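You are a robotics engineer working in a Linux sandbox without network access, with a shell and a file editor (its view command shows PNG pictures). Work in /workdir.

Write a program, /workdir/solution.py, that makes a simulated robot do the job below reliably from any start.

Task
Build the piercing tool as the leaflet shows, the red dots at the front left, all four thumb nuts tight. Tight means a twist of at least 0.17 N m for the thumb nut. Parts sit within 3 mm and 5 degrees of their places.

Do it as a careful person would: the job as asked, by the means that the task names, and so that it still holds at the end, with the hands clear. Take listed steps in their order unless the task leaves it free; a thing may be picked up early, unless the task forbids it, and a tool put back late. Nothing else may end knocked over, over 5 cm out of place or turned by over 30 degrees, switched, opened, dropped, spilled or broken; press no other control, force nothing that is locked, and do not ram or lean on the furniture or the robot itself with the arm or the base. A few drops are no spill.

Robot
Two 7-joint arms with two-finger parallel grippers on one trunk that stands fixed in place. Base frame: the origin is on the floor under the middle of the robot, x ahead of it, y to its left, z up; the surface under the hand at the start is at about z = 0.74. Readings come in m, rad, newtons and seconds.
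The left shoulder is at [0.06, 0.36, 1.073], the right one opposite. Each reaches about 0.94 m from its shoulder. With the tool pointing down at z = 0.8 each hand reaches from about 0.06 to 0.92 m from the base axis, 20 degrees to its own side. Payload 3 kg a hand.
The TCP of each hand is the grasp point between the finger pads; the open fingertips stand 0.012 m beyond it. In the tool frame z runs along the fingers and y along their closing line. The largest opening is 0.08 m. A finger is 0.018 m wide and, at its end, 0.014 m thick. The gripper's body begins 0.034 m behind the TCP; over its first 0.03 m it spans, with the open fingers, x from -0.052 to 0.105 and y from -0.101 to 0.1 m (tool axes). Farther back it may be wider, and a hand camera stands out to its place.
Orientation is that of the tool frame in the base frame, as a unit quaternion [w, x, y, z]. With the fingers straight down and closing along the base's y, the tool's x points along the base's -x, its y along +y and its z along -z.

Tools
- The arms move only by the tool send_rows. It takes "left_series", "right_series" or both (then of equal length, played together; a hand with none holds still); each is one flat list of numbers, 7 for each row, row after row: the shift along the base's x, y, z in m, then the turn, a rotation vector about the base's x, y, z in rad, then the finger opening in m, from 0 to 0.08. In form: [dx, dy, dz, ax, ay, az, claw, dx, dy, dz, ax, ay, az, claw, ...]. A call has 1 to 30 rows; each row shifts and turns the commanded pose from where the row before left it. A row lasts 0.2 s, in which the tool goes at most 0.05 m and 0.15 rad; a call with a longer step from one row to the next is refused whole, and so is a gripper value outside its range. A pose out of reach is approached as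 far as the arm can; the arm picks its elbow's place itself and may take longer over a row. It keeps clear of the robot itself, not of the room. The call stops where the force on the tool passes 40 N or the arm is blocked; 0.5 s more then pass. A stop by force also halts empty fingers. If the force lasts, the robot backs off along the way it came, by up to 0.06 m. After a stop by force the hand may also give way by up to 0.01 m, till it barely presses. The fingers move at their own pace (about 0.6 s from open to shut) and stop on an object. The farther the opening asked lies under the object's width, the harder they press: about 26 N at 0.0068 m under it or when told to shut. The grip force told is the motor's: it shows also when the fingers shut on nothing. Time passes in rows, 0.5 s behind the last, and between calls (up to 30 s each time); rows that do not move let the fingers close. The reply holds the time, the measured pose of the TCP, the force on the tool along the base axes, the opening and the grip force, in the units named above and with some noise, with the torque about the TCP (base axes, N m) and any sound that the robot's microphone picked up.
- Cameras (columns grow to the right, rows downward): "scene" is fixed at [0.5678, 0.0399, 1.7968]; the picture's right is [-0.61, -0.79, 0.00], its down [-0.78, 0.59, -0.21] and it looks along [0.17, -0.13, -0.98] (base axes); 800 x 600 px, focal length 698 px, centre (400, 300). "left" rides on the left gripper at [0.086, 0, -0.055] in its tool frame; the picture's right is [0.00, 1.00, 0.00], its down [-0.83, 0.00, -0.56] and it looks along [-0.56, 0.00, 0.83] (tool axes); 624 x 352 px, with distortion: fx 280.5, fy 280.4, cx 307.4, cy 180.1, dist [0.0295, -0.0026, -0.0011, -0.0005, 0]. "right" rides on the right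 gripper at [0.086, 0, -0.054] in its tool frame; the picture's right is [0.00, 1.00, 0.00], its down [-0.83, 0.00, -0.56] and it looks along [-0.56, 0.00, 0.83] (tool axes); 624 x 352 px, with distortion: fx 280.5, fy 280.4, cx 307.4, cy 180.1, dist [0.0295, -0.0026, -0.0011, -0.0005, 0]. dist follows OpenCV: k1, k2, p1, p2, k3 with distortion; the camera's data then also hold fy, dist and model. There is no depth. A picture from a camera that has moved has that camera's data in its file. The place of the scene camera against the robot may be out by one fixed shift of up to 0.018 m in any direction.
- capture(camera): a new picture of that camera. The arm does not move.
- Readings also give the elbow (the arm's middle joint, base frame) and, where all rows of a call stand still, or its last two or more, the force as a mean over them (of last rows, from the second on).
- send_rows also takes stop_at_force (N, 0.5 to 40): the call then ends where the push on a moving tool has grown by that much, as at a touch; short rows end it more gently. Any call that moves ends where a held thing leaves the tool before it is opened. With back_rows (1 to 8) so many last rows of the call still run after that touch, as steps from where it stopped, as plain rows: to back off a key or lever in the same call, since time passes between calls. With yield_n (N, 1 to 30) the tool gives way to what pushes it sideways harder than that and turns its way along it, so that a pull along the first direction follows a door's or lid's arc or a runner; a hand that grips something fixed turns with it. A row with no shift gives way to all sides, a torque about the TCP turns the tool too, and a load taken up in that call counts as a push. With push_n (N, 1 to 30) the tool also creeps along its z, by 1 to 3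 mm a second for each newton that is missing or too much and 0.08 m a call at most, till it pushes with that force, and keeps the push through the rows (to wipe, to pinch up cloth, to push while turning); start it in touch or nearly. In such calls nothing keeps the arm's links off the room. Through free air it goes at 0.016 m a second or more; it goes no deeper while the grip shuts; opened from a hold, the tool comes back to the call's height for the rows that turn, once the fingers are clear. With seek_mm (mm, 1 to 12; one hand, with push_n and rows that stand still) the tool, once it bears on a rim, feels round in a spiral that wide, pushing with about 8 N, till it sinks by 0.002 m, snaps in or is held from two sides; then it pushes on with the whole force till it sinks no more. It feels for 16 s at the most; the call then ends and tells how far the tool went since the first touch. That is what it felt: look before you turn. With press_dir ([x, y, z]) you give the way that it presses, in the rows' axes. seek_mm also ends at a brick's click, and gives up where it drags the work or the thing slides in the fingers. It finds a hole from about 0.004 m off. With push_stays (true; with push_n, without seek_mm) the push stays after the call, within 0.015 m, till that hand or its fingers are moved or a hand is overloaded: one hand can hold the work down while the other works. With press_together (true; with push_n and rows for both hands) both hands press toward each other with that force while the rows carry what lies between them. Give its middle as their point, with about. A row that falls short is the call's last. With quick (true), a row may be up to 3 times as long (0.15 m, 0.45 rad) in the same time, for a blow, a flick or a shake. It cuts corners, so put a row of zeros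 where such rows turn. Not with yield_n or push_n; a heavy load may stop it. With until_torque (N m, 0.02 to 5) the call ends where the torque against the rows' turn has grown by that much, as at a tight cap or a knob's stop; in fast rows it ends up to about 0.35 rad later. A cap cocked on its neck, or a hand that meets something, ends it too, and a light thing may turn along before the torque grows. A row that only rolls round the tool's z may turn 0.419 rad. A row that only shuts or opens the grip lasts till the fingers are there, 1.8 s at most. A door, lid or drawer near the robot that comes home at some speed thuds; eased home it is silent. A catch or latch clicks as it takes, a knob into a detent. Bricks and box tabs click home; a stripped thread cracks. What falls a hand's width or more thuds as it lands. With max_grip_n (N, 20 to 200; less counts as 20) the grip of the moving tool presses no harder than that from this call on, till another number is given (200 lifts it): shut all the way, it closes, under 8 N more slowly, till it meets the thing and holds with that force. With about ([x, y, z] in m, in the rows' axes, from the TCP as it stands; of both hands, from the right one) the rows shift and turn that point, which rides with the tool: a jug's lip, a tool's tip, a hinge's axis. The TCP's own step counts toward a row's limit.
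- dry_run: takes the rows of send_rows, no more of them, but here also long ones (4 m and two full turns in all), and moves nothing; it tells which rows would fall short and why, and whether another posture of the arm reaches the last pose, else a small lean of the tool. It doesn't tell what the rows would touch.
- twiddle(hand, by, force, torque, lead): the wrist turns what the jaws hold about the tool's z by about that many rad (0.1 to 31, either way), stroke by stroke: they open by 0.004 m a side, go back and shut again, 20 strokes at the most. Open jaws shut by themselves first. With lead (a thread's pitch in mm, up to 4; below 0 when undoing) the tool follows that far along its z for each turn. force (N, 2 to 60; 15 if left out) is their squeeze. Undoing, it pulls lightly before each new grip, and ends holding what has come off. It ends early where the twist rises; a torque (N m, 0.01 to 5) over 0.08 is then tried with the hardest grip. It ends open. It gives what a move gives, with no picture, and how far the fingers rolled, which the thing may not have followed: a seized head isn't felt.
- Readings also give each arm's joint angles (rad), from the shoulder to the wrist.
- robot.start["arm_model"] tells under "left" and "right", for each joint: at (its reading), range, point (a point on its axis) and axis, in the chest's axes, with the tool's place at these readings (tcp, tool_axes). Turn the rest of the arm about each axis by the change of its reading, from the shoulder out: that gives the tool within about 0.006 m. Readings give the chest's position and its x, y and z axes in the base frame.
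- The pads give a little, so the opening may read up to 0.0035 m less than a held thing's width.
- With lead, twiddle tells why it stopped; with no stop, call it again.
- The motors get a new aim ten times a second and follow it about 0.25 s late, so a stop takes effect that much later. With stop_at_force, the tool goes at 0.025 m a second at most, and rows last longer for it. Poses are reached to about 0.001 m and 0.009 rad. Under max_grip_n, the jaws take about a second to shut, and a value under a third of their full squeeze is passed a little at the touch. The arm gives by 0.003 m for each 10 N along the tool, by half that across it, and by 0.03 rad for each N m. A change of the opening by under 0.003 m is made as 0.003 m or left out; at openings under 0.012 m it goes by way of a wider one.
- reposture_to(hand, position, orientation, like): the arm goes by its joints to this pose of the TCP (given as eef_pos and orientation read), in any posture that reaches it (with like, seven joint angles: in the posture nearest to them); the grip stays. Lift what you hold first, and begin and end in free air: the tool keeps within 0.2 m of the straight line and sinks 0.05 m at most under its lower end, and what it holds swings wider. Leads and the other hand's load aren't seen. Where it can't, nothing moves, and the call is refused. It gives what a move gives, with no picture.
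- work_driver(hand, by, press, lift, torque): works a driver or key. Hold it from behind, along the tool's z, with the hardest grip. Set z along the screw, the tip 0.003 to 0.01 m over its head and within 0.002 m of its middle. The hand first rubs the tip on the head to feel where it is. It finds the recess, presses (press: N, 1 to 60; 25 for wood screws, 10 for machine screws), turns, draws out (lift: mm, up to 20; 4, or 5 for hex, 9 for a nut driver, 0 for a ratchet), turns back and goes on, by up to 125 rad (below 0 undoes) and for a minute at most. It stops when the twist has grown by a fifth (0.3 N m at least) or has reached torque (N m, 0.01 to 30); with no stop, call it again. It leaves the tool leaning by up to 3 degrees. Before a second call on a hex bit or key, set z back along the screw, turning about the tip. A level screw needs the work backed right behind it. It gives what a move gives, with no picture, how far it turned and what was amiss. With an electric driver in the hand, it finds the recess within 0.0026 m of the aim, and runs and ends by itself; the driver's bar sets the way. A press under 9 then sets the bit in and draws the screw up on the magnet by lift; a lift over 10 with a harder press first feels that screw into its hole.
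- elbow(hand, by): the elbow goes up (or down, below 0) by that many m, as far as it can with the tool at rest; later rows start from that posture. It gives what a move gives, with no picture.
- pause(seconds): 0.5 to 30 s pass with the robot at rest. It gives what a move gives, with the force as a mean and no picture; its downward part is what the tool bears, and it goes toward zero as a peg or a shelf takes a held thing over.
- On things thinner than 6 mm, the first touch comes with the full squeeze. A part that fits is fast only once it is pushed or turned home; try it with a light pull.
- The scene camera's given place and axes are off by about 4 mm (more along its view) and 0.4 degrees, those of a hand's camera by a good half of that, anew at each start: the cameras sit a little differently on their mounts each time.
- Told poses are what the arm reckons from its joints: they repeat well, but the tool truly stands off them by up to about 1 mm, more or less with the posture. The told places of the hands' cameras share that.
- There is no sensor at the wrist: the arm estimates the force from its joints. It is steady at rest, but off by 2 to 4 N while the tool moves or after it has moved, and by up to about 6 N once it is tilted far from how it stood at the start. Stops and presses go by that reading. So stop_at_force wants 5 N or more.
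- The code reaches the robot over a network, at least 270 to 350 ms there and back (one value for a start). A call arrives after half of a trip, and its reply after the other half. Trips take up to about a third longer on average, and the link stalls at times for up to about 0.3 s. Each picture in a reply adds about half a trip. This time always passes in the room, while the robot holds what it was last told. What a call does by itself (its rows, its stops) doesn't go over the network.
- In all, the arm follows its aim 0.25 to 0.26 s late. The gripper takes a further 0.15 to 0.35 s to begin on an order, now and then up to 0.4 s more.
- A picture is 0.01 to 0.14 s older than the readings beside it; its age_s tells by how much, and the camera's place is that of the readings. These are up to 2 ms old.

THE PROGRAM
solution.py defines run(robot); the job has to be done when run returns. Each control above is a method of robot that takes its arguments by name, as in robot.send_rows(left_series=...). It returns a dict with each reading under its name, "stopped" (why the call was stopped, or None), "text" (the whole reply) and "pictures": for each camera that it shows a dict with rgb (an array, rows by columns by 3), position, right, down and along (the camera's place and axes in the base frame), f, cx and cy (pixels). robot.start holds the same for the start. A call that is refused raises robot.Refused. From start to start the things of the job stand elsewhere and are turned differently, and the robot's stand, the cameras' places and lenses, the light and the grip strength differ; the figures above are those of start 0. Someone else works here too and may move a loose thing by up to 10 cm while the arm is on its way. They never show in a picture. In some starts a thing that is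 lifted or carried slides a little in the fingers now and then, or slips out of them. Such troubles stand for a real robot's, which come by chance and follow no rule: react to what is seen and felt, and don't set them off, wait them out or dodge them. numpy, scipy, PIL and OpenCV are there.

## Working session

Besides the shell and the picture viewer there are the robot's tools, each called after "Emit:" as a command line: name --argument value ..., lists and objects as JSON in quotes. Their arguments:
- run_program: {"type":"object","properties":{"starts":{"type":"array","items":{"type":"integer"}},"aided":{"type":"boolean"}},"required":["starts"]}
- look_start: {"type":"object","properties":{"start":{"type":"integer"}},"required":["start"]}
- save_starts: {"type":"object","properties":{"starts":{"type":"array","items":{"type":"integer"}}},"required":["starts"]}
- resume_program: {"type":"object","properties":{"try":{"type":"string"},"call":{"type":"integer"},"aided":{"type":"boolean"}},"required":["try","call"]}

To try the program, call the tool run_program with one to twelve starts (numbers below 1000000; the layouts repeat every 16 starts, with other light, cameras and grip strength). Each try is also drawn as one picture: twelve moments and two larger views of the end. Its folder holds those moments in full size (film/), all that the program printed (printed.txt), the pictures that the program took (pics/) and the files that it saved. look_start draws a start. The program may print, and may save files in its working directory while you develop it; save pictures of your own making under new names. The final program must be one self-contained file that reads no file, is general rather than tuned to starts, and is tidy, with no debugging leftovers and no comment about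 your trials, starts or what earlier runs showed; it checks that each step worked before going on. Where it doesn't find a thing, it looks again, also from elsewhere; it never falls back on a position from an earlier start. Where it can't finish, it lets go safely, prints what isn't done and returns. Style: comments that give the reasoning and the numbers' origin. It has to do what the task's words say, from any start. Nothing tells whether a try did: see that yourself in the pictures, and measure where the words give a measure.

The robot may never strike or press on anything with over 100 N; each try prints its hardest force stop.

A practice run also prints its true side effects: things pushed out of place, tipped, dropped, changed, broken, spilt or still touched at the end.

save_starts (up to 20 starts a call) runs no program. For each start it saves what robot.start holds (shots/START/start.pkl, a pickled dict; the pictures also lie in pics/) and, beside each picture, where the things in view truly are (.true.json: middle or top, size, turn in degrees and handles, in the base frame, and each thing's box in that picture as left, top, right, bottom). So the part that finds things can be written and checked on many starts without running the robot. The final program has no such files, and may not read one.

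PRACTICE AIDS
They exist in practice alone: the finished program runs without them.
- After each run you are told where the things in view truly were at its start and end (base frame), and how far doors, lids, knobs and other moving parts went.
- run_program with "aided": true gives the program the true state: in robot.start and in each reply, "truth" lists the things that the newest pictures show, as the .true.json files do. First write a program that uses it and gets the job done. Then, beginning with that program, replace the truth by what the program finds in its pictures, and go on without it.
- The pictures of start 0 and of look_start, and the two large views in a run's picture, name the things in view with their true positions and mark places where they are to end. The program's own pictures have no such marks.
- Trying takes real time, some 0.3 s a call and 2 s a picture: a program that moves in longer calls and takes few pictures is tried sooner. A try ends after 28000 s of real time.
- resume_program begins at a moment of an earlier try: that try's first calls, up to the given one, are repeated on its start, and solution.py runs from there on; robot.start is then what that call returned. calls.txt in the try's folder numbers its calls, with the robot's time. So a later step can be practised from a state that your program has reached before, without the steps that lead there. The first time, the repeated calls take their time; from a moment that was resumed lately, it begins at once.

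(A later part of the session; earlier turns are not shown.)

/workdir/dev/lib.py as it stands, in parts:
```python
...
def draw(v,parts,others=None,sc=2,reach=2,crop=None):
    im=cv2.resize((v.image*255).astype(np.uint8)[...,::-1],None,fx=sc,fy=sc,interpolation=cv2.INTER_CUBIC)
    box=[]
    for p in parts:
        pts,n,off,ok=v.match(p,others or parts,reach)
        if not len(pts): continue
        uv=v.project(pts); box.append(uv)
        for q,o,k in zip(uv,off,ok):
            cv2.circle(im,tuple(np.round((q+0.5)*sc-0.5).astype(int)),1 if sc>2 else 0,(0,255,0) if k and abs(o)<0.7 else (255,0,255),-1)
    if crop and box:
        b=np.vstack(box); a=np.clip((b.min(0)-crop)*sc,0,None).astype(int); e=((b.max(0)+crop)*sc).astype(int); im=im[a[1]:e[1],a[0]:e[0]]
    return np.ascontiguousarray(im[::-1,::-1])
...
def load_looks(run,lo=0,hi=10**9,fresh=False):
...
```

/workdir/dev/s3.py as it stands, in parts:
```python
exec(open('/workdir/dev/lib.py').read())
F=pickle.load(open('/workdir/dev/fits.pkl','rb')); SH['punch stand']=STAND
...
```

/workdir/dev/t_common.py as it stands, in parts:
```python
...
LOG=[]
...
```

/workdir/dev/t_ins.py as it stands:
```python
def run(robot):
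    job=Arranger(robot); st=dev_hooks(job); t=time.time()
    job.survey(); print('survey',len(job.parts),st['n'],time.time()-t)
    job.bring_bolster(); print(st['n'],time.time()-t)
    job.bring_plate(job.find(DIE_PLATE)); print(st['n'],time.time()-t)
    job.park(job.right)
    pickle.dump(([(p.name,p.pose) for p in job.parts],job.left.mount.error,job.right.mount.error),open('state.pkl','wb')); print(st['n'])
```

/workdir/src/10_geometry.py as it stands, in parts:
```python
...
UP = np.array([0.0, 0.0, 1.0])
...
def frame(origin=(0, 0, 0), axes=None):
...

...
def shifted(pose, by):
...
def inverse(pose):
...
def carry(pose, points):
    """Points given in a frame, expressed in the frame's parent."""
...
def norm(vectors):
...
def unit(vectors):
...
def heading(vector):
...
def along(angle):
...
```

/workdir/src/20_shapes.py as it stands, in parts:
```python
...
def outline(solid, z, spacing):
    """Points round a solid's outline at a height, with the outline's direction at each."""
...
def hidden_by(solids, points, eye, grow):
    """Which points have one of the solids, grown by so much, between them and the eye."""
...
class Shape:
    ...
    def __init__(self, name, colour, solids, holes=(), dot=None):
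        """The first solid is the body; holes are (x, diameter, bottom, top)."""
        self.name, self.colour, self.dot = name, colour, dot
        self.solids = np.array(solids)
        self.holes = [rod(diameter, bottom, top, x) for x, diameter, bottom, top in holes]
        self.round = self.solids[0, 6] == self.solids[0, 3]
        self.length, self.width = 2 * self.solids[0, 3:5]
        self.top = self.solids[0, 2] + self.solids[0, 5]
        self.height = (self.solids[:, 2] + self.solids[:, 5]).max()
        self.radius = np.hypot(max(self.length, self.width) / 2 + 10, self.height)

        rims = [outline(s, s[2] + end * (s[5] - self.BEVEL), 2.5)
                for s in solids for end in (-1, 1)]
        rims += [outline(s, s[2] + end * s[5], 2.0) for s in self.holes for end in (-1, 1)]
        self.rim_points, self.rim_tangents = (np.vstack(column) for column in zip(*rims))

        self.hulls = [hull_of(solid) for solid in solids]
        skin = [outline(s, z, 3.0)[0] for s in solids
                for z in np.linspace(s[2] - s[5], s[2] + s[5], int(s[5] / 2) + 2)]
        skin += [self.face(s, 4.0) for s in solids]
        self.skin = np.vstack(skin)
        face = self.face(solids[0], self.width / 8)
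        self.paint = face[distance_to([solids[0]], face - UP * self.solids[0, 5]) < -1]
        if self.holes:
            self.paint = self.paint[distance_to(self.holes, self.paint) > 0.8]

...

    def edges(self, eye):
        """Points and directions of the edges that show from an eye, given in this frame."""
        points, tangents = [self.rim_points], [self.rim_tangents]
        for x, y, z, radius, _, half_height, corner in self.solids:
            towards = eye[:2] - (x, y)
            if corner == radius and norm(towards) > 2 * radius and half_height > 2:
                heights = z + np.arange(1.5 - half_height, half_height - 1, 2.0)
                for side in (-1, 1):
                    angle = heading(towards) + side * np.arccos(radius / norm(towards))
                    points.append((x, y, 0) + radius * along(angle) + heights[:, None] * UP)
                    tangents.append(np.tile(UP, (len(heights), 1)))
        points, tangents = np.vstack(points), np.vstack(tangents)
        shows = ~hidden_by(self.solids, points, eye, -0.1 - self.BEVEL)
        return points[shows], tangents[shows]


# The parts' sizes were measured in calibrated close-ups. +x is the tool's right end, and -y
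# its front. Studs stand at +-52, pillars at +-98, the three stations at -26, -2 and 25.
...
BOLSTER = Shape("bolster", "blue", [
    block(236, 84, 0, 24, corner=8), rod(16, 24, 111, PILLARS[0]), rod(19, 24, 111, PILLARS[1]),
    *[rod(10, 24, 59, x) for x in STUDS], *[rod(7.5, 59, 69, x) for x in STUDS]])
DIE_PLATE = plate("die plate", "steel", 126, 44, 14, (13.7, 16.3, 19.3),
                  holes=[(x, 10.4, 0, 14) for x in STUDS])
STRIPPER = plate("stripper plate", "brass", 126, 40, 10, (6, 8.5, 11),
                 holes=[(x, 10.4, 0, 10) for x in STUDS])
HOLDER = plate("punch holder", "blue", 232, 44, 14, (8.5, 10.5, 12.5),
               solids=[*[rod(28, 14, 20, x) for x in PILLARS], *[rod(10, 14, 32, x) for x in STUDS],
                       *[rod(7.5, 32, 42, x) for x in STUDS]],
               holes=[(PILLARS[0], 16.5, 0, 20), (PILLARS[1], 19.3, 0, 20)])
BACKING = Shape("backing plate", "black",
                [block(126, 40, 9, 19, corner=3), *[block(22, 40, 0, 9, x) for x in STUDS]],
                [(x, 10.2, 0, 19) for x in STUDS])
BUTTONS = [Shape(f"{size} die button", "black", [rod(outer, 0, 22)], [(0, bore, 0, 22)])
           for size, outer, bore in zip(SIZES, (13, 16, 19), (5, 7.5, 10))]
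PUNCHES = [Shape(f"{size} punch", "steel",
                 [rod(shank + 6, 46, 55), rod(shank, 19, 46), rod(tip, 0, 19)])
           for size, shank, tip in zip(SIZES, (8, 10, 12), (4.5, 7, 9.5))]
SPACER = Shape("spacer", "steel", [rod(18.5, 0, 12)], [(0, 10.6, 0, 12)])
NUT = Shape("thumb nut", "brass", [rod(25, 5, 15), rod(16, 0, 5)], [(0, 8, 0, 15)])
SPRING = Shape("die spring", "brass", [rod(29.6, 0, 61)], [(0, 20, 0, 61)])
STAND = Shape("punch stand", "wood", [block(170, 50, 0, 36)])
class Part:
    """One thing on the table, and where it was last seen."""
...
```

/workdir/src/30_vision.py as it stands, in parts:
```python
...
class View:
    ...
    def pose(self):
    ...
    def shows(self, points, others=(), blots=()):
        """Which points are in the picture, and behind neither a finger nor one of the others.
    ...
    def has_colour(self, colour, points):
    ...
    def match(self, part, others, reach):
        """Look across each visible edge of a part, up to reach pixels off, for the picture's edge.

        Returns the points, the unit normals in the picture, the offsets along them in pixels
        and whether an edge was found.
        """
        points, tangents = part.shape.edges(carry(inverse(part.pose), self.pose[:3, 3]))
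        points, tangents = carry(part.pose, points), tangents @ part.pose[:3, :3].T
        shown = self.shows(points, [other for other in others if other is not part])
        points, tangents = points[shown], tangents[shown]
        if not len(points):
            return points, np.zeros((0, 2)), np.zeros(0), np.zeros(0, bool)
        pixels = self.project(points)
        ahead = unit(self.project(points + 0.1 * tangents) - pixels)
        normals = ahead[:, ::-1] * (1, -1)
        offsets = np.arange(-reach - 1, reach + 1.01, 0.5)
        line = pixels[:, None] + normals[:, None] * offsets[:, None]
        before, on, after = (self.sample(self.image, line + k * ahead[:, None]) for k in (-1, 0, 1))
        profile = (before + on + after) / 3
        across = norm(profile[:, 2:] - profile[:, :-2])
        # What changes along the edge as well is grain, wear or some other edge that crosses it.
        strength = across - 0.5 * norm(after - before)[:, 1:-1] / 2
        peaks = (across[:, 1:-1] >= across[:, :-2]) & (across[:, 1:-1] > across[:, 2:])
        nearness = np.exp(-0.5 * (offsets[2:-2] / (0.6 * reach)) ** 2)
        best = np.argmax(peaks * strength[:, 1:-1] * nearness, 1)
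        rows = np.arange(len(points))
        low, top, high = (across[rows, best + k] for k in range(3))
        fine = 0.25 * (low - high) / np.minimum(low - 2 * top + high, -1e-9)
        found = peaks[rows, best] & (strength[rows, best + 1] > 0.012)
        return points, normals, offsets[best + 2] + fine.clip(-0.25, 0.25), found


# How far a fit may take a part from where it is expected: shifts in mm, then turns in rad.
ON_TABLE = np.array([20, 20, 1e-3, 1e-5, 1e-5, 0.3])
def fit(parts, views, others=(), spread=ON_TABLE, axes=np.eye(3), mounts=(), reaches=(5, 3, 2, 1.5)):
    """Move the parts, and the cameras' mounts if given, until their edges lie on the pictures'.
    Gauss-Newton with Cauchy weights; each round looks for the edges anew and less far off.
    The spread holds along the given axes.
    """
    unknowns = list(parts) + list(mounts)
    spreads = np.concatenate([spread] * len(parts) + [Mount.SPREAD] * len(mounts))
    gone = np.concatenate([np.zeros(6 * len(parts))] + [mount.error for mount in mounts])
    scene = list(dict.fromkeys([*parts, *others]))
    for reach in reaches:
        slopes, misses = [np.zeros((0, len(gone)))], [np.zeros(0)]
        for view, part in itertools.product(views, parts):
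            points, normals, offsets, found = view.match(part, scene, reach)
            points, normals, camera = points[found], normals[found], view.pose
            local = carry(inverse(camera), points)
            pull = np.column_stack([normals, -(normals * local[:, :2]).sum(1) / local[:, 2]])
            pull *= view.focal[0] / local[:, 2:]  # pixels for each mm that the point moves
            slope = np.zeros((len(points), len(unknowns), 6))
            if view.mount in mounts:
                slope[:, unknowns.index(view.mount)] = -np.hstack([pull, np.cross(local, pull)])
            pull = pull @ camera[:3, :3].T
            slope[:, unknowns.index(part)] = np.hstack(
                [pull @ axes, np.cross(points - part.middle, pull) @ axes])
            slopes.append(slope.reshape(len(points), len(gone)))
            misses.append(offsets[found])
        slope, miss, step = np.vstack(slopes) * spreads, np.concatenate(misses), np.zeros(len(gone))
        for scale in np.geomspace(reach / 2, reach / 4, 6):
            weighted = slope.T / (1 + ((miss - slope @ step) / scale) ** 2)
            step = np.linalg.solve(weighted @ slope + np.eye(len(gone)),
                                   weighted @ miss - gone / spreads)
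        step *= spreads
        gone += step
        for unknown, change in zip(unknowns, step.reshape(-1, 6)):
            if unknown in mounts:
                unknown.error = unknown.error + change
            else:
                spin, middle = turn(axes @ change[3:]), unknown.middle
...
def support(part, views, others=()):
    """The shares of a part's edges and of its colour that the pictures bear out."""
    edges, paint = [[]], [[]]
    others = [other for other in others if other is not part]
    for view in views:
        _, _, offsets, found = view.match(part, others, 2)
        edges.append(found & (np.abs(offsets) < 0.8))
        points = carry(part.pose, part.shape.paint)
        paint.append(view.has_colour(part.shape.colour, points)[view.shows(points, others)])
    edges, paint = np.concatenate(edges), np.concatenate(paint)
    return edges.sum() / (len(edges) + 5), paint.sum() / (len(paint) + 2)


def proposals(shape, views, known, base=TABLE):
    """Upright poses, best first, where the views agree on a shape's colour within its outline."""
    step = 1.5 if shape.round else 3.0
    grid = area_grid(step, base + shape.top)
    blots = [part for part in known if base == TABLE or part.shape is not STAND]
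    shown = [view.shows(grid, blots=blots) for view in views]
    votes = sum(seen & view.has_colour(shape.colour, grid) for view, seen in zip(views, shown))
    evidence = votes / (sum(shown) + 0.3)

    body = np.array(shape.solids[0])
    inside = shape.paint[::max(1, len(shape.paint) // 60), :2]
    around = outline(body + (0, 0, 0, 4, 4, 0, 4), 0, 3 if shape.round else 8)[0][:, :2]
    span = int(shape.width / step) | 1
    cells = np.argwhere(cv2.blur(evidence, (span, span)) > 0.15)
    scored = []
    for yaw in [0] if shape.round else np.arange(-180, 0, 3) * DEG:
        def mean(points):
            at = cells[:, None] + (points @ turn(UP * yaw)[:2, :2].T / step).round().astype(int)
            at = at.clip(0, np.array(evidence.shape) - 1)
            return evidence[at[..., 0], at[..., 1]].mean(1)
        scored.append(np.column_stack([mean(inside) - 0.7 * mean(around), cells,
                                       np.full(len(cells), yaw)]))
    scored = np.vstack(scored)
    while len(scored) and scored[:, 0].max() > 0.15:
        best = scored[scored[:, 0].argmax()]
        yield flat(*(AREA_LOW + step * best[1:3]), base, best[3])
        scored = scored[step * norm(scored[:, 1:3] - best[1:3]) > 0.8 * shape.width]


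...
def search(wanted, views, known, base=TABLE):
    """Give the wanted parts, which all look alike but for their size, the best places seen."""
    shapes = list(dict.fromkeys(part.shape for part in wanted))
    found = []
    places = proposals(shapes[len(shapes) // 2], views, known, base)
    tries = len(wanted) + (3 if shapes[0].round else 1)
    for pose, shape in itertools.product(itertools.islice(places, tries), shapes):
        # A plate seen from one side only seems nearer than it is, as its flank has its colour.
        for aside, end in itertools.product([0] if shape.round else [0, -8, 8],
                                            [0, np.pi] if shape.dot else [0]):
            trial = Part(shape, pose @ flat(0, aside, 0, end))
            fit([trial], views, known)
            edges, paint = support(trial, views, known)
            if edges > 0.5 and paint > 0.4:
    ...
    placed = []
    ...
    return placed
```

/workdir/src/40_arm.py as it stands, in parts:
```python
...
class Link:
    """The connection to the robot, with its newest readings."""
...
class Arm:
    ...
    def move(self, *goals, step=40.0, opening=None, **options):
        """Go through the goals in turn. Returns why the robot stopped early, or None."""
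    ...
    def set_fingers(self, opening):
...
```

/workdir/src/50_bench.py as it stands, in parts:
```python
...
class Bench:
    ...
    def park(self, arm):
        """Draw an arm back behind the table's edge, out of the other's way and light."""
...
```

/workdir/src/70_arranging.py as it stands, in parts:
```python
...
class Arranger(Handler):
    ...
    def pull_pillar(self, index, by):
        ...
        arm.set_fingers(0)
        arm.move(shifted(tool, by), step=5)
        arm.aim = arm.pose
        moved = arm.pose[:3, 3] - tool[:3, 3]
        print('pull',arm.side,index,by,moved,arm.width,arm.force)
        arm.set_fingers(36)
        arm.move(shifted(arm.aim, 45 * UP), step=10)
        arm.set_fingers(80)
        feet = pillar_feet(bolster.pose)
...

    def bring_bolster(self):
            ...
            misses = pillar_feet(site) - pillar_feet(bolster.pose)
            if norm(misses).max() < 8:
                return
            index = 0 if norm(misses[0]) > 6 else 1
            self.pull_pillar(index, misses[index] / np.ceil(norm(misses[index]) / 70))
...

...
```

View /workdir/v/a.png

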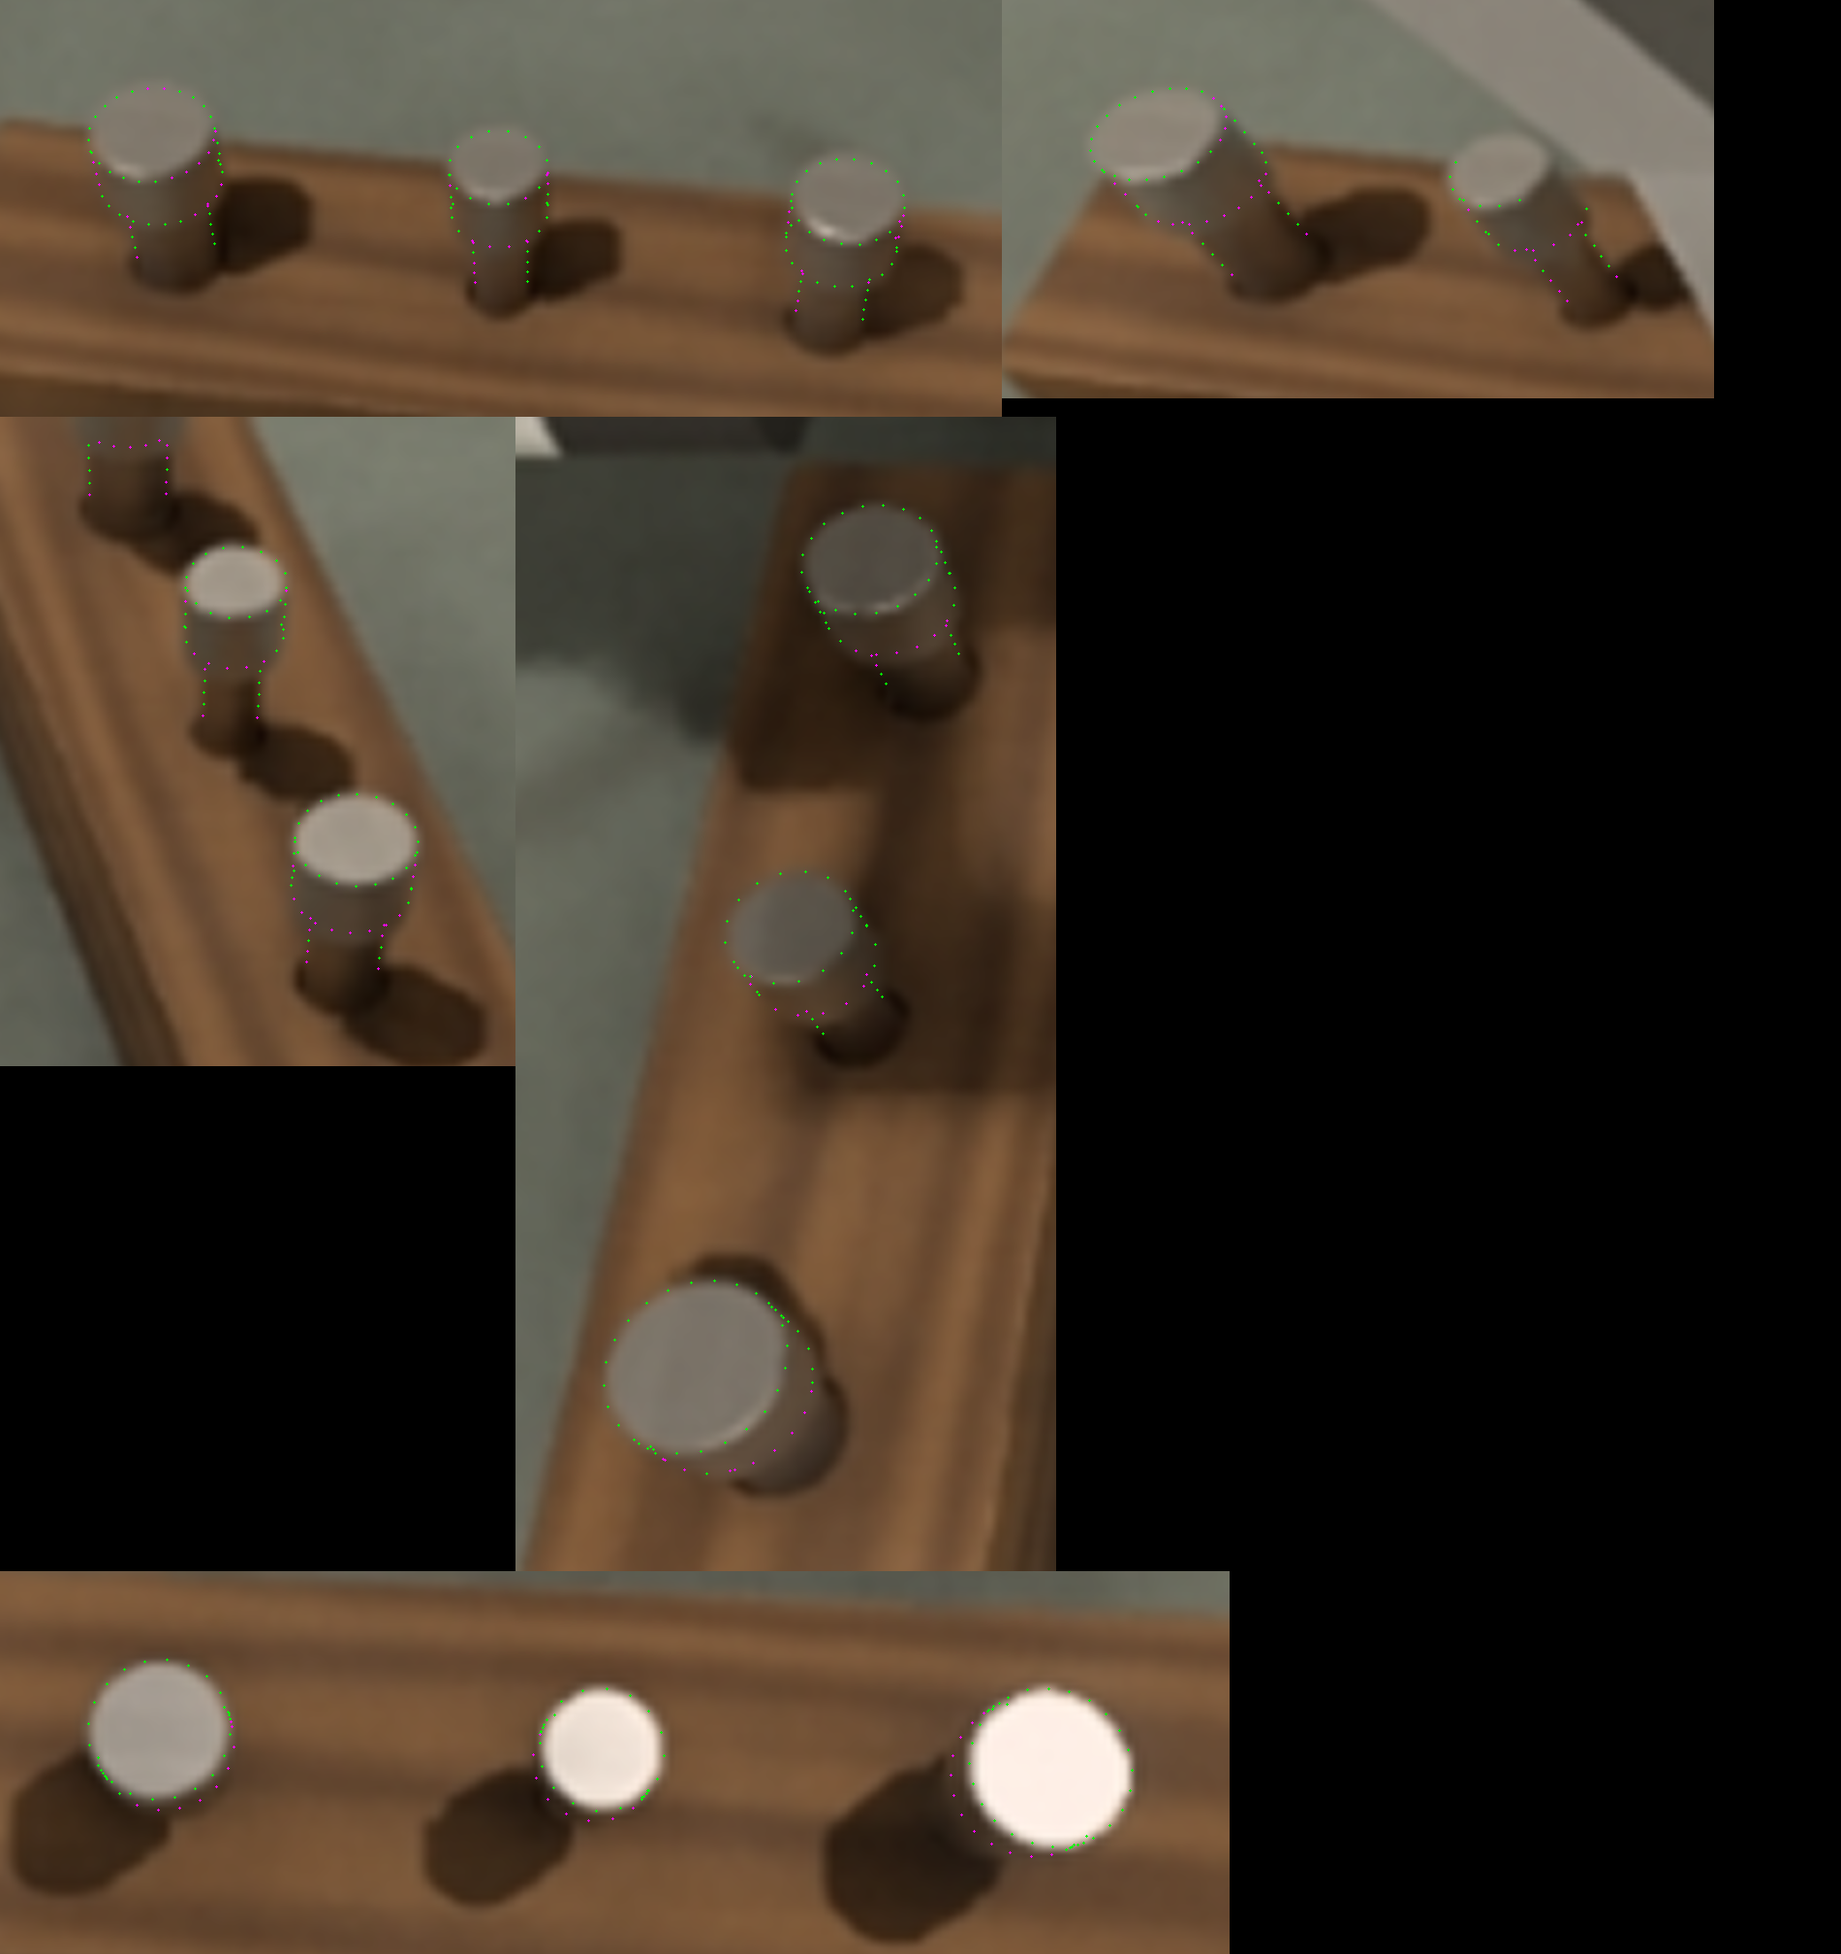

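```bash
cd /workdir; python3 - <<'E'
s=open('src/20_shapes.py').read()
s=s.replace('''        rims = [outline(s, s[2] + end * (s[5] - self.BEVEL), 2.5)
                for s in solids for end in (-1, 1)]
        rims += [outline(s, s[2] + end * s[5], 2.0) for s in self.holes for end in (-1, 1)]
        self.rim_points, self.rim_tangents = (np.vstack(column) for column in zip(*rims))
''','''        # A row of edges holds a point, the edge's direction there and how far it is trusted:
        # flanks mirror their surroundings and lower rims lie in shade, so they count less.
        rims = [(*outline(s, s[2] + end * (s[5] - self.BEVEL), 2.5), trust)
                for s in solids for end, trust in ((-1, 0.3), (1, 1))]
        rims += [(*outline(s, s[2] + end * s[5], 2.0), 1) for s in self.holes for end in (-1, 1)]
        self.rims = np.vstack([np.column_stack([points, tangents, np.full(len(points), trust)])
                               for points, tangents, trust in rims])
''')
a=s.index('    def edges(self, eye)'); b=s.index("# The parts' sizes")
s=s[:a]+'''    def edges(self, eye):
        """The edges that show from an eye, which is given in the shape's frame."""
        edges = [self.rims]
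        for x, y, z, radius, _, half_height, corner in self.solids:
            towards = eye[:2] - (x, y)
            if corner == radius and norm(towards) > 2 * radius and half_height > 2:
                for side in (-1, 1):
                    angle = heading(towards) + side * np.arccos(radius / norm(towards))
                    foot = (x, y, z) + radius * along(angle)
                    edges += [[*foot + height * UP, *UP, 0.5]
                              for height in np.arange(1.5 - half_height, half_height - 1, 2.0)]
        edges = np.vstack(edges)
        return edges[~hidden_by(self.solids, edges[:, :3], eye, -0.1 - self.BEVEL)]


'''+s[b:]
open('src/20_shapes.py','w').write(s)

s=open('src/30_vision.py').read()
s=s.replace('''        Returns the points, the unit normals in the picture, the offsets along them in pixels
        and whether an edge was found.
        """
        points, tangents = part.shape.edges(carry(inverse(part.pose), self.pose[:3, 3]))
        points, tangents = carry(part.pose, points), tangents @ part.pose[:3, :3].T
        shown = self.shows(points, [other for other in others if other is not part])
        points, tangents = points[shown], tangents[shown]
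        if not len(points):
            return points, np.zeros((0, 2)), np.zeros(0), np.zeros(0, bool)
''','''        Returns the points, their trust, the unit normals in the picture, and the offsets in
        pixels and the contrasts of what was found along these.
        """
        edges = part.shape.edges(carry(inverse(part.pose), self.pose[:3, 3]))
        points = carry(part.pose, edges[:, :3])
        shown = self.shows(points, [other for other in others if other is not part])
        points, edges = points[shown], edges[shown]
        tangents, trust = edges[:, 3:6] @ part.pose[:3, :3].T, edges[:, 6]
        if not len(points):
            return points, trust, np.zeros((0, 2)), np.zeros(0), np.zeros(0)
''')
s=s.replace('''        found = peaks[rows, best] & (strength[rows, best + 1] > 0.012)
        return points, normals, offsets[best + 2] + fine.clip(-0.25, 0.25), found
''','''        contrasts = peaks[rows, best] * strength[rows, best + 1]
        return points, trust, normals, offsets[best + 2] + fine.clip(-0.25, 0.25), contrasts
''')
s=s.replace('''        slopes, misses = [np.zeros((0, len(gone)))], [np.zeros(0)]''','''        slopes, misses, weights = [], [], []''')
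s=s.replace('''            points, normals, offsets, found = view.match(part, scene, reach)
            points, normals, camera = points[found], normals[found], view.pose
''','''            points, trust, normals, offsets, contrasts = view.match(part, scene, reach)
            camera = view.pose
''')
s=s.replace('''            misses.append(offsets[found])
        slope, miss, step = np.vstack(slopes) * spreads, np.concatenate(misses), np.zeros(len(gone))
        for scale in np.geomspace(reach / 2, reach / 4, 6):
            weighted = slope.T / (1 + ((miss - slope @ step) / scale) ** 2)
''','''            misses.append(offsets)
            weights.append(trust * (contrasts / GRAIN / 3 - 0.2).clip(0, 1))
        slope, miss, weight = np.vstack(slopes) * spreads, np.hstack(misses), np.hstack(weights)
        step = np.zeros(len(gone))
        for scale in np.geomspace(reach / 2, reach / 4, 6):
            weighted = slope.T * weight / (1 + ((miss - slope @ step) / scale) ** 2)
''')
s=s.replace('''# How far a fit may''','''GRAIN = 0.012  # contrast from one pixel to the next that a picture's grain seldom passes
# How far a fit may''')
a=s.index('    edges, paint = [[]], [[]]'); b=s.index('def proposals')
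s=s[:a]+'''    others = [other for other in others if other is not part]
    borne, edges, paint = 0, 0, []
    for view in views:
        _, trust, _, offsets, contrasts = view.match(part, others, 2)
        borne += trust @ ((contrasts > GRAIN) & (np.abs(offsets) < 0.8))
        edges += trust.sum()
        points = carry(part.pose, part.shape.paint)
        paint.extend(view.has_colour(part.shape.colour, points)[view.shows(points, others)])
    return borne / (edges + 3), sum(paint) / (len(paint) + 2)


'''+s[b:]
s=s.replace("            fit([trial], views, known)\n","            fit([trial], views, known, reaches=(7, 5, 3, 2, 1.5))\n")
open('src/30_vision.py','w').write(s)

s=open('dev/lib.py').read()
s=s.replace("pts,n,off,ok=v.match(p,others or parts,reach)","pts,tr,n,off,ok=v.match(p,others or parts,reach); ok=ok>GRAIN")
open('dev/lib.py','w').write(s)

s=open('src/70_arranging.py').read()
s=s.replace('''        arm.move(shifted(tool, by), step=5)
        arm.aim = arm.pose
        moved = arm.pose[:3, 3] - tool[:3, 3]
        print('pull',arm.side,index,by,moved,arm.width,arm.force)
''','''        # The arm gives 0.55 mm for each newton; it takes 20 N to draw the bolster lengthwise
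        # and 13 N to swing one end round.
        lengthwise = abs(unit(by) @ bolster.pose[:3, 0])
        arm.move(shifted(tool, by + unit(by) * 0.55 * (13 + 7 * lengthwise)), step=5)
        moved = arm.pose[:3, 3] - tool[:3, 3]
        print('pull',arm.side,index,by,moved,arm.width,arm.force, arm.link.readings['text'][:200])
        arm.move(shifted(tool, moved * (1, 1, 0)), step=5)
        print('   relaxed',arm.pose[:3,3]-arm.aim[:3,3],arm.force)
''')
s=s.replace("        arm.set_fingers(36)\n","        arm.set_fingers(36)\n        print('   open',arm.pose[:3,3]-arm.aim[:3,3],arm.force)\n")
s=s.replace("if norm(misses).max() < 8:","if norm(misses).max() < 10:").replace("index = 0 if norm(misses[0]) > 6 else 1","index = 0 if norm(misses[0]) > 9 else 1")
open('src/70_arranging.py','w').write(s)
E
python3 dev/s3.py; python3 dev/build.py dev/t_common.py dev/t_ins.py
```

```text
009_start0 20 13.6s maxerr 0.22 medium punch 78 83 89 95 88 75 93 93 89 84 86 82 84 81 84 89 84 82 78 72
010_start17 20 14.0s maxerr 0.11 die spring 78 88 88 93 92 75 91 90 87 84 83 79 79 81 83 84 86 82 77 71
010_start18 20 14.9s maxerr 0.20 punch holder 77 79 92 96 87 62 93 91 85 87 88 63 82 84 80 87 78 78 77 74
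010_start19 20 15.3s maxerr 0.09 punch stand 77 82 91 95 91 74 90 91 87 83 87 78 80 77 72 87 84 81 79 75
010_start20 20 15.1s maxerr 0.16 punch holder 75 81 81 94 91 66 87 87 84 79 82 74 77 74 76 88 74 73 74 71
010_start21 20 14.5s maxerr 0.35 punch holder 74 73 93 92 81 67 89 89 85 80 88 78 82 75 74 86 85 75 78 76
010_start22 20 15.2s maxerr 0.20 punch holder 77 77 84 91 92 66 85 82 87 85 86 81 80 72 68 85 81 70 72 69
010_start23 20 15.1s maxerr 0.10 punch holder 82 84 93 98 95 77 93 92 87 88 86 72 89 88 86 90 87 81 84 77
010_start24 20 15.1s maxerr 0.13 punch holder 73 81 89 95 90 72 86 83 84 85 85 77 73 64 60 86 79 73 73 66
010_start25 20 14.9s maxerr 0.35 punch holder 78 78 89 95 92 71 93 91 88 88 87 82 79 79 69 83 79 84 78 74
010_start26 20 14.6s maxerr 0.15 large die button 73 83 87 95 92 74 84 76 87 84 88 76 69 70 68 82 75 75 75 69
010_start27 20 15.5s maxerr 0.31 punch holder 79 75 92 93 88 68 93 86 89 86 84 73 81 82 68 86 81 80 78 73
010_start28 20 15.4s maxerr 0.20 small punch 81 82 93 97 93 76 94 92 88 85 86 77 88 88 82 86 85 75 73 72
```

Emit:
run_program --starts '[0,2]'

```text
start 0: the program ran to its end; ended at 306 s after 157 calls; force stops 0; side effects: none; picture: runs/013_start0/film.png
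truly, at the start (base frame, m): bolster middle [0.793, -0.109, 0.796], turned -82.0 degrees; die plate middle [0.901, -0.27, 0.747], turned -92.0 degrees; small die button middle [0.678, 0.186, 0.751], turned -86.0 degrees; small punch middle [0.881, 0.172, 0.773], turned -118.0 degrees; medium die button middle [0.754, 0.067, 0.751], turned -124.0 degrees; medium punch middle [0.857, 0.128, 0.773], turned -118.0 degrees; large die button middle [0.782, 0.107, 0.751], turned -69.0 degrees; large punch middle [0.904, 0.216, 0.773], turned -118.0 degrees; spacer middle [0.608, -0.054, 0.746], turned -90.0 degrees; spacer middle [0.679, 0.127, 0.746], turned -55.0 degrees; stripper plate middle [0.75, -0.371, 0.745], turned -88.0 degrees; die spring middle [0.624, 0.12, 0.77], turned -118.0 degrees; die spring middle [0.719, 0.175, 0.77], turned -81.0 degrees; punch holder middle [0.767, -0.509, 0.761], turned -16.0 degrees; backing plate middle [0.654, -0.356, 0.75], turned -126.0 degrees; thumb nut middle [0.703, -0.031, 0.747], turned -60.0 degrees
truly, at the end (base frame, m): bolster middle [0.698, -0.047, 0.796], turned -91.0 degrees; die plate middle [0.832, -0.278, 0.747], turned -96.0 degrees; small die button middle [0.678, 0.186, 0.751], turned -86.0 degrees; small punch middle [0.881, 0.172, 0.773], turned -118.0 degrees; medium die button middle [0.79, 0.16, 0.751], turned -105.0 degrees; medium punch middle [0.857, 0.128, 0.773], turned -118.0 degrees; large die button middle [0.782, 0.107, 0.751], turned -69.0 degrees; large punch middle [0.904, 0.216, 0.773], turned -118.0 degrees; spacer middle [0.608, -0.054, 0.746], turned -90.0 degrees; spacer middle [0.679, 0.127, 0.746], turned -55.0 degrees; stripper plate middle [0.75, -0.371, 0.745], turned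 -88.0 degrees; die spring middle [0.624, 0.12, 0.77], turned -118.0 degrees; die spring middle [0.719, 0.175, 0.77], turned -81.0 degrees; punch holder middle [0.767, -0.509, 0.761], turned -16.0 degrees; backing plate middle [0.654, -0.356, 0.75], turned -126.0 degrees; thumb nut middle [0.6, 0.011, 0.747], turned -20.0 degrees
l right 0 [-40.23  35.23  -0.  ] [-39.8   27.77  -4.98] 16.0 [ 11.2 -15.6  -8.6] time_s: 189.4
left_eef_pos: [0.4007, 0.4496, 1.0506]
left_orientation: [0.001, -0.001, 1.0, 0.003]
left_wrist_force: [0.0, -0.1, -1.2]
left_ft_torque: [-0.31, -0.15, 0.09]
left_gripper_width: 0.0265
l
   relaxed [-1.6   1.7  -4.78] [-1.6  2.2 -2.5]
   open [ 0.4   0.1  -0.58] [ 1.  -0.7 -0.9]
True [[0.51 2.63 0.  ]
 [0.49 2.62 0.  ]]
pull right 0 [-41.21  40.07  -0.  ] [-41.65  34.35  -5.5 ] 16.0 [ 15.8 -17.5  -6.3] time_s: 211.2
left_eef_pos: [0.4008, 0.4496, 1.0505]
left_orientation: [0.001, -0.001, 1.0, 0.003]
left_wrist_force: [0.8, 0.4, -1.1]
left_ft_torque: [-0.25, -0.02, 0.2]
left_gripper_width: 0.0265
lef
   relaxed [-2.6  2.5 -5.4] [ 1.4  6.4 -1.7]
   open [-2.6  2.7 -5.4] [ 1.2 -0.7  0.4]
True [[-2.48  2.66  0.  ]
 [ 1.83  4.7   0.  ]]
pull right 1 [-41.59  -8.63  -0.  ] [-43.93 -17.49  -0.3 ] 19.0 [14.5 -9.   0.6] time_s: 231.1
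left_eef_pos: [0.4006, 0.4498, 1.0505]
left_orientation: [0.001, -0.001, 1.0, 0.003]
left_wrist_force: [1.0, 0.2, -0.2]
left_ft_torque: [-0.33, -0.24, 0.14]
left_gripper_width: 0.0265
le
   relaxed [ 0.   0.  -0.3] [ 1.2 -0.5  0.6]
   open [ 0.  -0.1 -0.3] [ 1.5 -0.7  0.5]
True [[-8.1  -3.1   0.  ]
 [ 0.02 -1.14 -0.  ]]
pull right 0 [11.23  7.24 -0.  ] [15.81  9.49 -3.6 ] 16.0 [-10.3 -10.3   0.3] time_s: 251.8
left_eef_pos: [0.3999, 0.4498, 1.051]
left_orientation: [0.001, -0.001, 1.0, 0.003]
left_wrist_force: [-1.1, -0.7, -0.3]
left_ft_torque: [-0.24, -0.28, 0.03]
left_gripper_width: 0.0265
l
   relaxed [ 0.   0.  -3.6] [ 3.2 -1.3  0. ]
   open [-0.5  0.6 -0.5] [ 1.1 -1.1  1.6]
True [[ 0.68 -0.78 -0.  ]
 [ 2.14 -0.53  0.  ]]
pull right 1 [-39.9   -3.48  -0.  ] [-43.02  -8.69   0.1 ] 18.9 [14.  -9.1  0.5] time_s: 273.2
left_eef_pos: [0.4005, 0.4498, 1.0505]
left_orientation: [0.001, -0.001, 1.0, 0.003]
left_wrist_force: [0.1, 0.0, 0.4]
left_ft_torque: [-0.34, -0.11, 0.19]
left_gripper_width: 0.0265
lef
   relaxed [-0.3  0.   0.1] [ 1.  -4.2  3. ]
   open [-0.5  1.7 -0.9] [ 0.9 -1.5  0.9]
True [[-5.82 -2.06  0.  ]
 [ 0.2  -2.25 -0.  ]]
147 195.46137523651123
plate [-73.59  -7.89   0.  ] 20 8.157343496673661 [np.float64(15.0), np.float64(15.0)]
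stopped in row 9 (right hand): the force on the tool changed by as much as was asked; the commanded pose now lies on the row's line, as far along as the tool got [-1.31  1.3  -0.15] [ 0.3 -0.9  1.5]
[-2.   0.6  5.2]
None [4.6 0.8 4.2]
True [ 4.68 -0.64 -0.  ] [-0.    0.   -3.92]
156 212.749351978302
157

start 2: the program ran to its end; ended at 378 s after 193 calls; force stops 1, the hardest at 40 N; side effects: none; picture: runs/013_start2/film.png
truly, at the start (base frame, m): bolster middle [0.817, -0.107, 0.796], turned -118.0 degrees; die plate middle [0.928, -0.324, 0.747], turned -108.0 degrees; small die button middle [0.761, 0.147, 0.751], turned -97.0 degrees; small punch middle [0.841, 0.18, 0.773], turned -97.0 degrees; medium die button middle [0.76, 0.068, 0.751], turned -56.0 degrees; medium punch middle [0.835, 0.131, 0.773], turned -97.0 degrees; large die button middle [0.821, 0.045, 0.751], turned -79.0 degrees; large punch middle [0.848, 0.23, 0.773], turned -97.0 degrees; spacer middle [0.687, 0.046, 0.746], turned -63.0 degrees; spacer middle [0.664, 0.111, 0.746], turned -79.0 degrees; stripper plate middle [0.824, -0.322, 0.745], turned -111.0 degrees; die spring middle [0.674, 0.184, 0.77], turned -75.0 degrees; die spring middle [0.771, 0.243, 0.77], turned -88.0 degrees; punch holder middle [0.766, -0.498, 0.761], turned 12.0 degrees; backing plate middle [0.693, -0.358, 0.75], turned -81.0 degrees; thumb nut middle [0.637, -0.012, 0.747], turned -121.0 degrees
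truly, at the end (base frame, m): bolster middle [0.699, -0.042, 0.796], turned -91.0 degrees; die plate middle [0.832, -0.328, 0.747], turned -109.0 degrees; small die button middle [0.761, 0.147, 0.751], turned -97.0 degrees; small punch middle [0.841, 0.18, 0.773], turned -97.0 degrees; medium die button middle [0.71, 0.14, 0.751], turned -36.0 degrees; medium punch middle [0.835, 0.131, 0.773], turned -97.0 degrees; large die button middle [0.731, 0.201, 0.751], turned 41.0 degrees; large punch middle [0.848, 0.23, 0.773], turned -97.0 degrees; spacer middle [0.601, 0.05, 0.746], turned -62.0 degrees; spacer middle [0.664, 0.111, 0.746], turned -79.0 degrees; stripper plate middle [0.78, -0.221, 0.745], turned -111.0 degrees; die spring middle [0.674, 0.184, 0.77], turned -75.0 degrees; die spring middle [0.771, 0.243, 0.77], turned -88.0 degrees; punch holder middle [0.766, -0.498, 0.761], turned 12.0 degrees; backing plate middle [0.693, -0.358, 0.75], turned -81.0 degrees; thumb nut middle [0.599, -0.011, 0.747], turned -121.0 degrees
2  26.14  -0.  ] [-56.13  25.05  -1.72] 15.8 [14.4 -1.7 -1.4] time_s: 240.0
left_eef_pos: [0.4002, 0.4499, 1.0492]
left_orientation: [0.0, -0.003, 1.0, 0.0]
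left_wrist_force: [1.1, -2.2, -1.5]
left_ft_torque: [0.3, 0.03, -0.22]
left_gripper_width: 0.0289
left_gr
   relaxed [-0.7   0.3  -1.82] [-1.2  2.8 -0.9]
   open [ 0.9  -1.3  -0.82] [-1.1  0.  -0.5]
True [[ 2.89  2.32  0.  ]
 [-8.74  4.76  0.  ]]
pull right 0 [-55.64  25.89  -0.  ] [-56.08  18.96  -2.85] 15.7 [ 10.3 -13.5  -1.5] time_s: 257.4
left_eef_pos: [0.4002, 0.4496, 1.0493]
left_orientation: [0.0, -0.004, 1.0, 0.001]
left_wrist_force: [0.7, -1.8, -0.2]
left_ft_torque: [0.26, -0.01, -0.25]
left_gripper_width: 0.0289
lef
   relaxed [-0.1   0.   -2.85] [ 0.2 -0.2 -1.1]
   open [ 0.7  -0.7  -0.45] [-0.3 -0.3 -0.8]
True [[ 2.74  1.75  0.  ]
 [-5.78  1.43  0.  ]]
pull right 0 [-58.14  31.25  -0.  ] [-58.79  24.35  -2.4 ] 16.0 [ 12.5 -15.4  -1. ] time_s: 279.5
left_eef_pos: [0.4002, 0.4496, 1.0493]
left_orientation: [0.0, -0.004, 1.0, 0.001]
left_wrist_force: [0.0, -1.8, -0.4]
left_ft_torque: [0.11, 0.13, -0.01]
left_gripper_width: 0.0289
left
   relaxed [ 0.   0.1 -2.4] [ 1.6  0.8 -1. ]
   open [ 0.2  0.  -1.3] [ 0.4 -1.8 -1.1]
True [[-0.39 -1.5   0.  ]
 [-3.01 -2.27  0.  ]]
pull right 1 [-53.03   0.61  -0.  ] [-54.77  -7.63   0.7 ] 19.0 [ 14.3 -12.8   1. ] time_s: 297.7
left_eef_pos: [0.4004, 0.4496, 1.0492]
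left_orientation: [0.0, -0.004, 1.0, 0.001]
left_wrist_force: [2.0, -2.0, -0.8]
left_ft_torque: [0.25, 0.21, -0.24]
left_gripper_width: 0.0289
left
   relaxed [-0.3  0.1  0.6] [-2.2 -0.9  3. ]
   open [-0.3  0.   0.6] [-0.6 -1.2 -1.1]
True [[-13.88  -0.39   0.  ]
 [  0.15  -0.    -0.  ]]
pull right 0 [15.6  8.5 -0. ] [17.73  7.46 -3.5 ] 15.8 [-3.2 -3.9  0.7] time_s: 319.3
left_eef_pos: [0.4, 0.4499, 1.0492]
left_orientation: [0.0, -0.004, 1.0, 0.0]
left_wrist_force: [-0.3, -2.5, -0.5]
left_ft_torque: [0.38, -0.07, -0.2]
left_gripper_width: 0.0289
left_gri
   relaxed [ 0.   0.  -3.5] [ 0.4 -1.7 -1.4]
   open [ 0.7  0.2 -0.1] [ 1.8 -1.6  0. ]
True [[ 0.44 -0.18 -0.  ]
 [ 1.3  -0.2  -0.  ]]
170 222.14367365837097
plate [-97.64  -4.06   0.  ] 35 14.88696547855045 [np.float64(15.0), np.float64(15.0)]
stopped in row 5 (right hand): the force on the tool changed by as much as was asked; the commanded pose now lies on the row's line, as far along as the tool got [-1.76 -0.07  1.11] [ 1.9 -1.2  0.2]
[-3.3 -2.7  2.9]
None [ 1.6 -2.2  2.2]
True [2.41 1.05 0.  ] [ 0.    0.   -0.26]
192 261.6776466369629
193
```

```bash
cd /workdir; grep -v -E "send_rows$|capture$" runs/013_start2/calls.txt | head; head -c 700 runs/013_start2/printed.txt; cat >> dev/t_common.py <<'E'
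def dev_trace(state):
    call=Link.call; f=open('trace.txt','w')
    def call3(self,control,**a):
        r=call(self,control,**a)
        side='left' if ('left_series' in a or a.get('hand')=='left' or a.get('camera')=='left') else 'right'
        R=self.readings; opts={k:v for k,v in a.items() if not k.endswith('series')}
        rows=np.reshape(a.get(side+'_series',np.zeros(7)),(-1,7))
        print(state['n'],control,side,len(rows),rows[:,:3].sum(0)*1000,round(rows[-1,6]*1000,1),opts,'->',np.array(R[side+'_eef_pos'])*1000,'F',R[side+'_wrist_force'],'w',round(R[side+'_gripper_width']*1000,1),r.get('stopped') or '',{k:v for k,v in r.items() if k not in ('text','pictures','stopped','time_s','truth') and not k.startswith(('left_','right_','chest'))} or '',file=f,flush=True)
        if r.get('stopped') and 'as much as was asked' not in r['stopped']: print('STOP',state['n'],r['stopped'][:150])
        return r
    Link.call=call3
def dev_save(job):
    job.park(job.right); job.park(job.left)
    pickle.dump(([(p.name,p.pose) for p in job.parts],job.left.mount.error,job.right.mount.error),open('state.pkl','wb'))
def dev_load(job,state):
    SH={s.name:s for s in [BOLSTER,DIE_PLATE,STRIPPER,HOLDER,BACKING,*BUTTONS,*PUNCHES,SPACER,NUT,SPRING,STAND]}
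    P,job.left.mount.error,job.right.mount.error=pickle.loads(state)
    job.parts=[Part(SH[n],T) for n,T in P]
E
cat > dev/mkstate.py <<'E'
import sys
open('/workdir/dev/t_state.py','w').write('STATE='+repr(open(f'/workdir/runs/{sys.argv[1]}/state.pkl','rb').read())+'\n')
E
python3 - <<'E'
exec(open('/workdir/dev/lib.py').read())
V,M=load_looks('013_start2',36,200)
for v in V: print(v.n,v.d['side'],v.tool[:3,3],end=' | ')
E
```

```text
survey 20 35 50.95855093002319
site [700. -40. 740.]
pull right 0 [-54.52  26.14  -0.  ] [-56.13  25.05  -1.72] 15.8 [14.4 -1.7 -1.4] time_s: 240.0
left_eef_pos: [0.4002, 0.4499, 1.0492]
left_orientation: [0.0, -0.003, 1.0, 0.0]
left_wrist_force: [1.1, -2.2, -1.5]
left_ft_torque: [0.3, 0.03, -0.22]
left_gripper_width: 0.0289
left_gr
   relaxed [-0.7   0.3  -1.82] [-1.2  2.8 -0.9]
   open [ 0.9  -1.3  -0.82] [-1.1  0.  -0.5]
True [[ 2.89  2.32  0.  ]
 [-8.74  4.76  0.  ]]
pull right 0 [-55.64  25.89  -0.  ] [-56.08  18.96  -2.85] 15.7 [ 10.3 -13.5  -1.5] time_s: 257.4
left_eef_pos: [0.4002, 0.4496, 1.0493]
left_orientation: [0.0, -0.004, 1.0, 0.001]
left_wrist_force: [0.7, -1.8, -0.2]
left_ft38 left [759.9  68.3 798.5] | 51 left [822.   44.8 799.8] | 65 right [663.3 -84.7 790.4] | 78 right [ 652.9 -149.8  790. ] | 90 right [637.3 -12.3 789.4] | 103 left [688.8  47.7 785.6] | 117 right [864.5 -20.7 871.4] | 125 right [809.    2.7 870.9] | 128 right [811.5   5.5 870.6] | 136 right [755.9  24.6 870.7] | 139 right [758.2  27.3 868.3] | 147 right [699.2  51.2 867.5] | 150 right [ 752.6 -139.4  867.9] | 158 right [ 696.2 -146.1  868.3] | 162 right [684.1  49.4 867.9] | 170 right [702.5  56.  868.8] | 173 right [ 824.7 -321.7  784.4] | 185 right [ 928.4 -324.6  798.6] | 192 right [ 830.6 -327.5  803. ] | 
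```

View /workdir/runs/013_start2/film.png

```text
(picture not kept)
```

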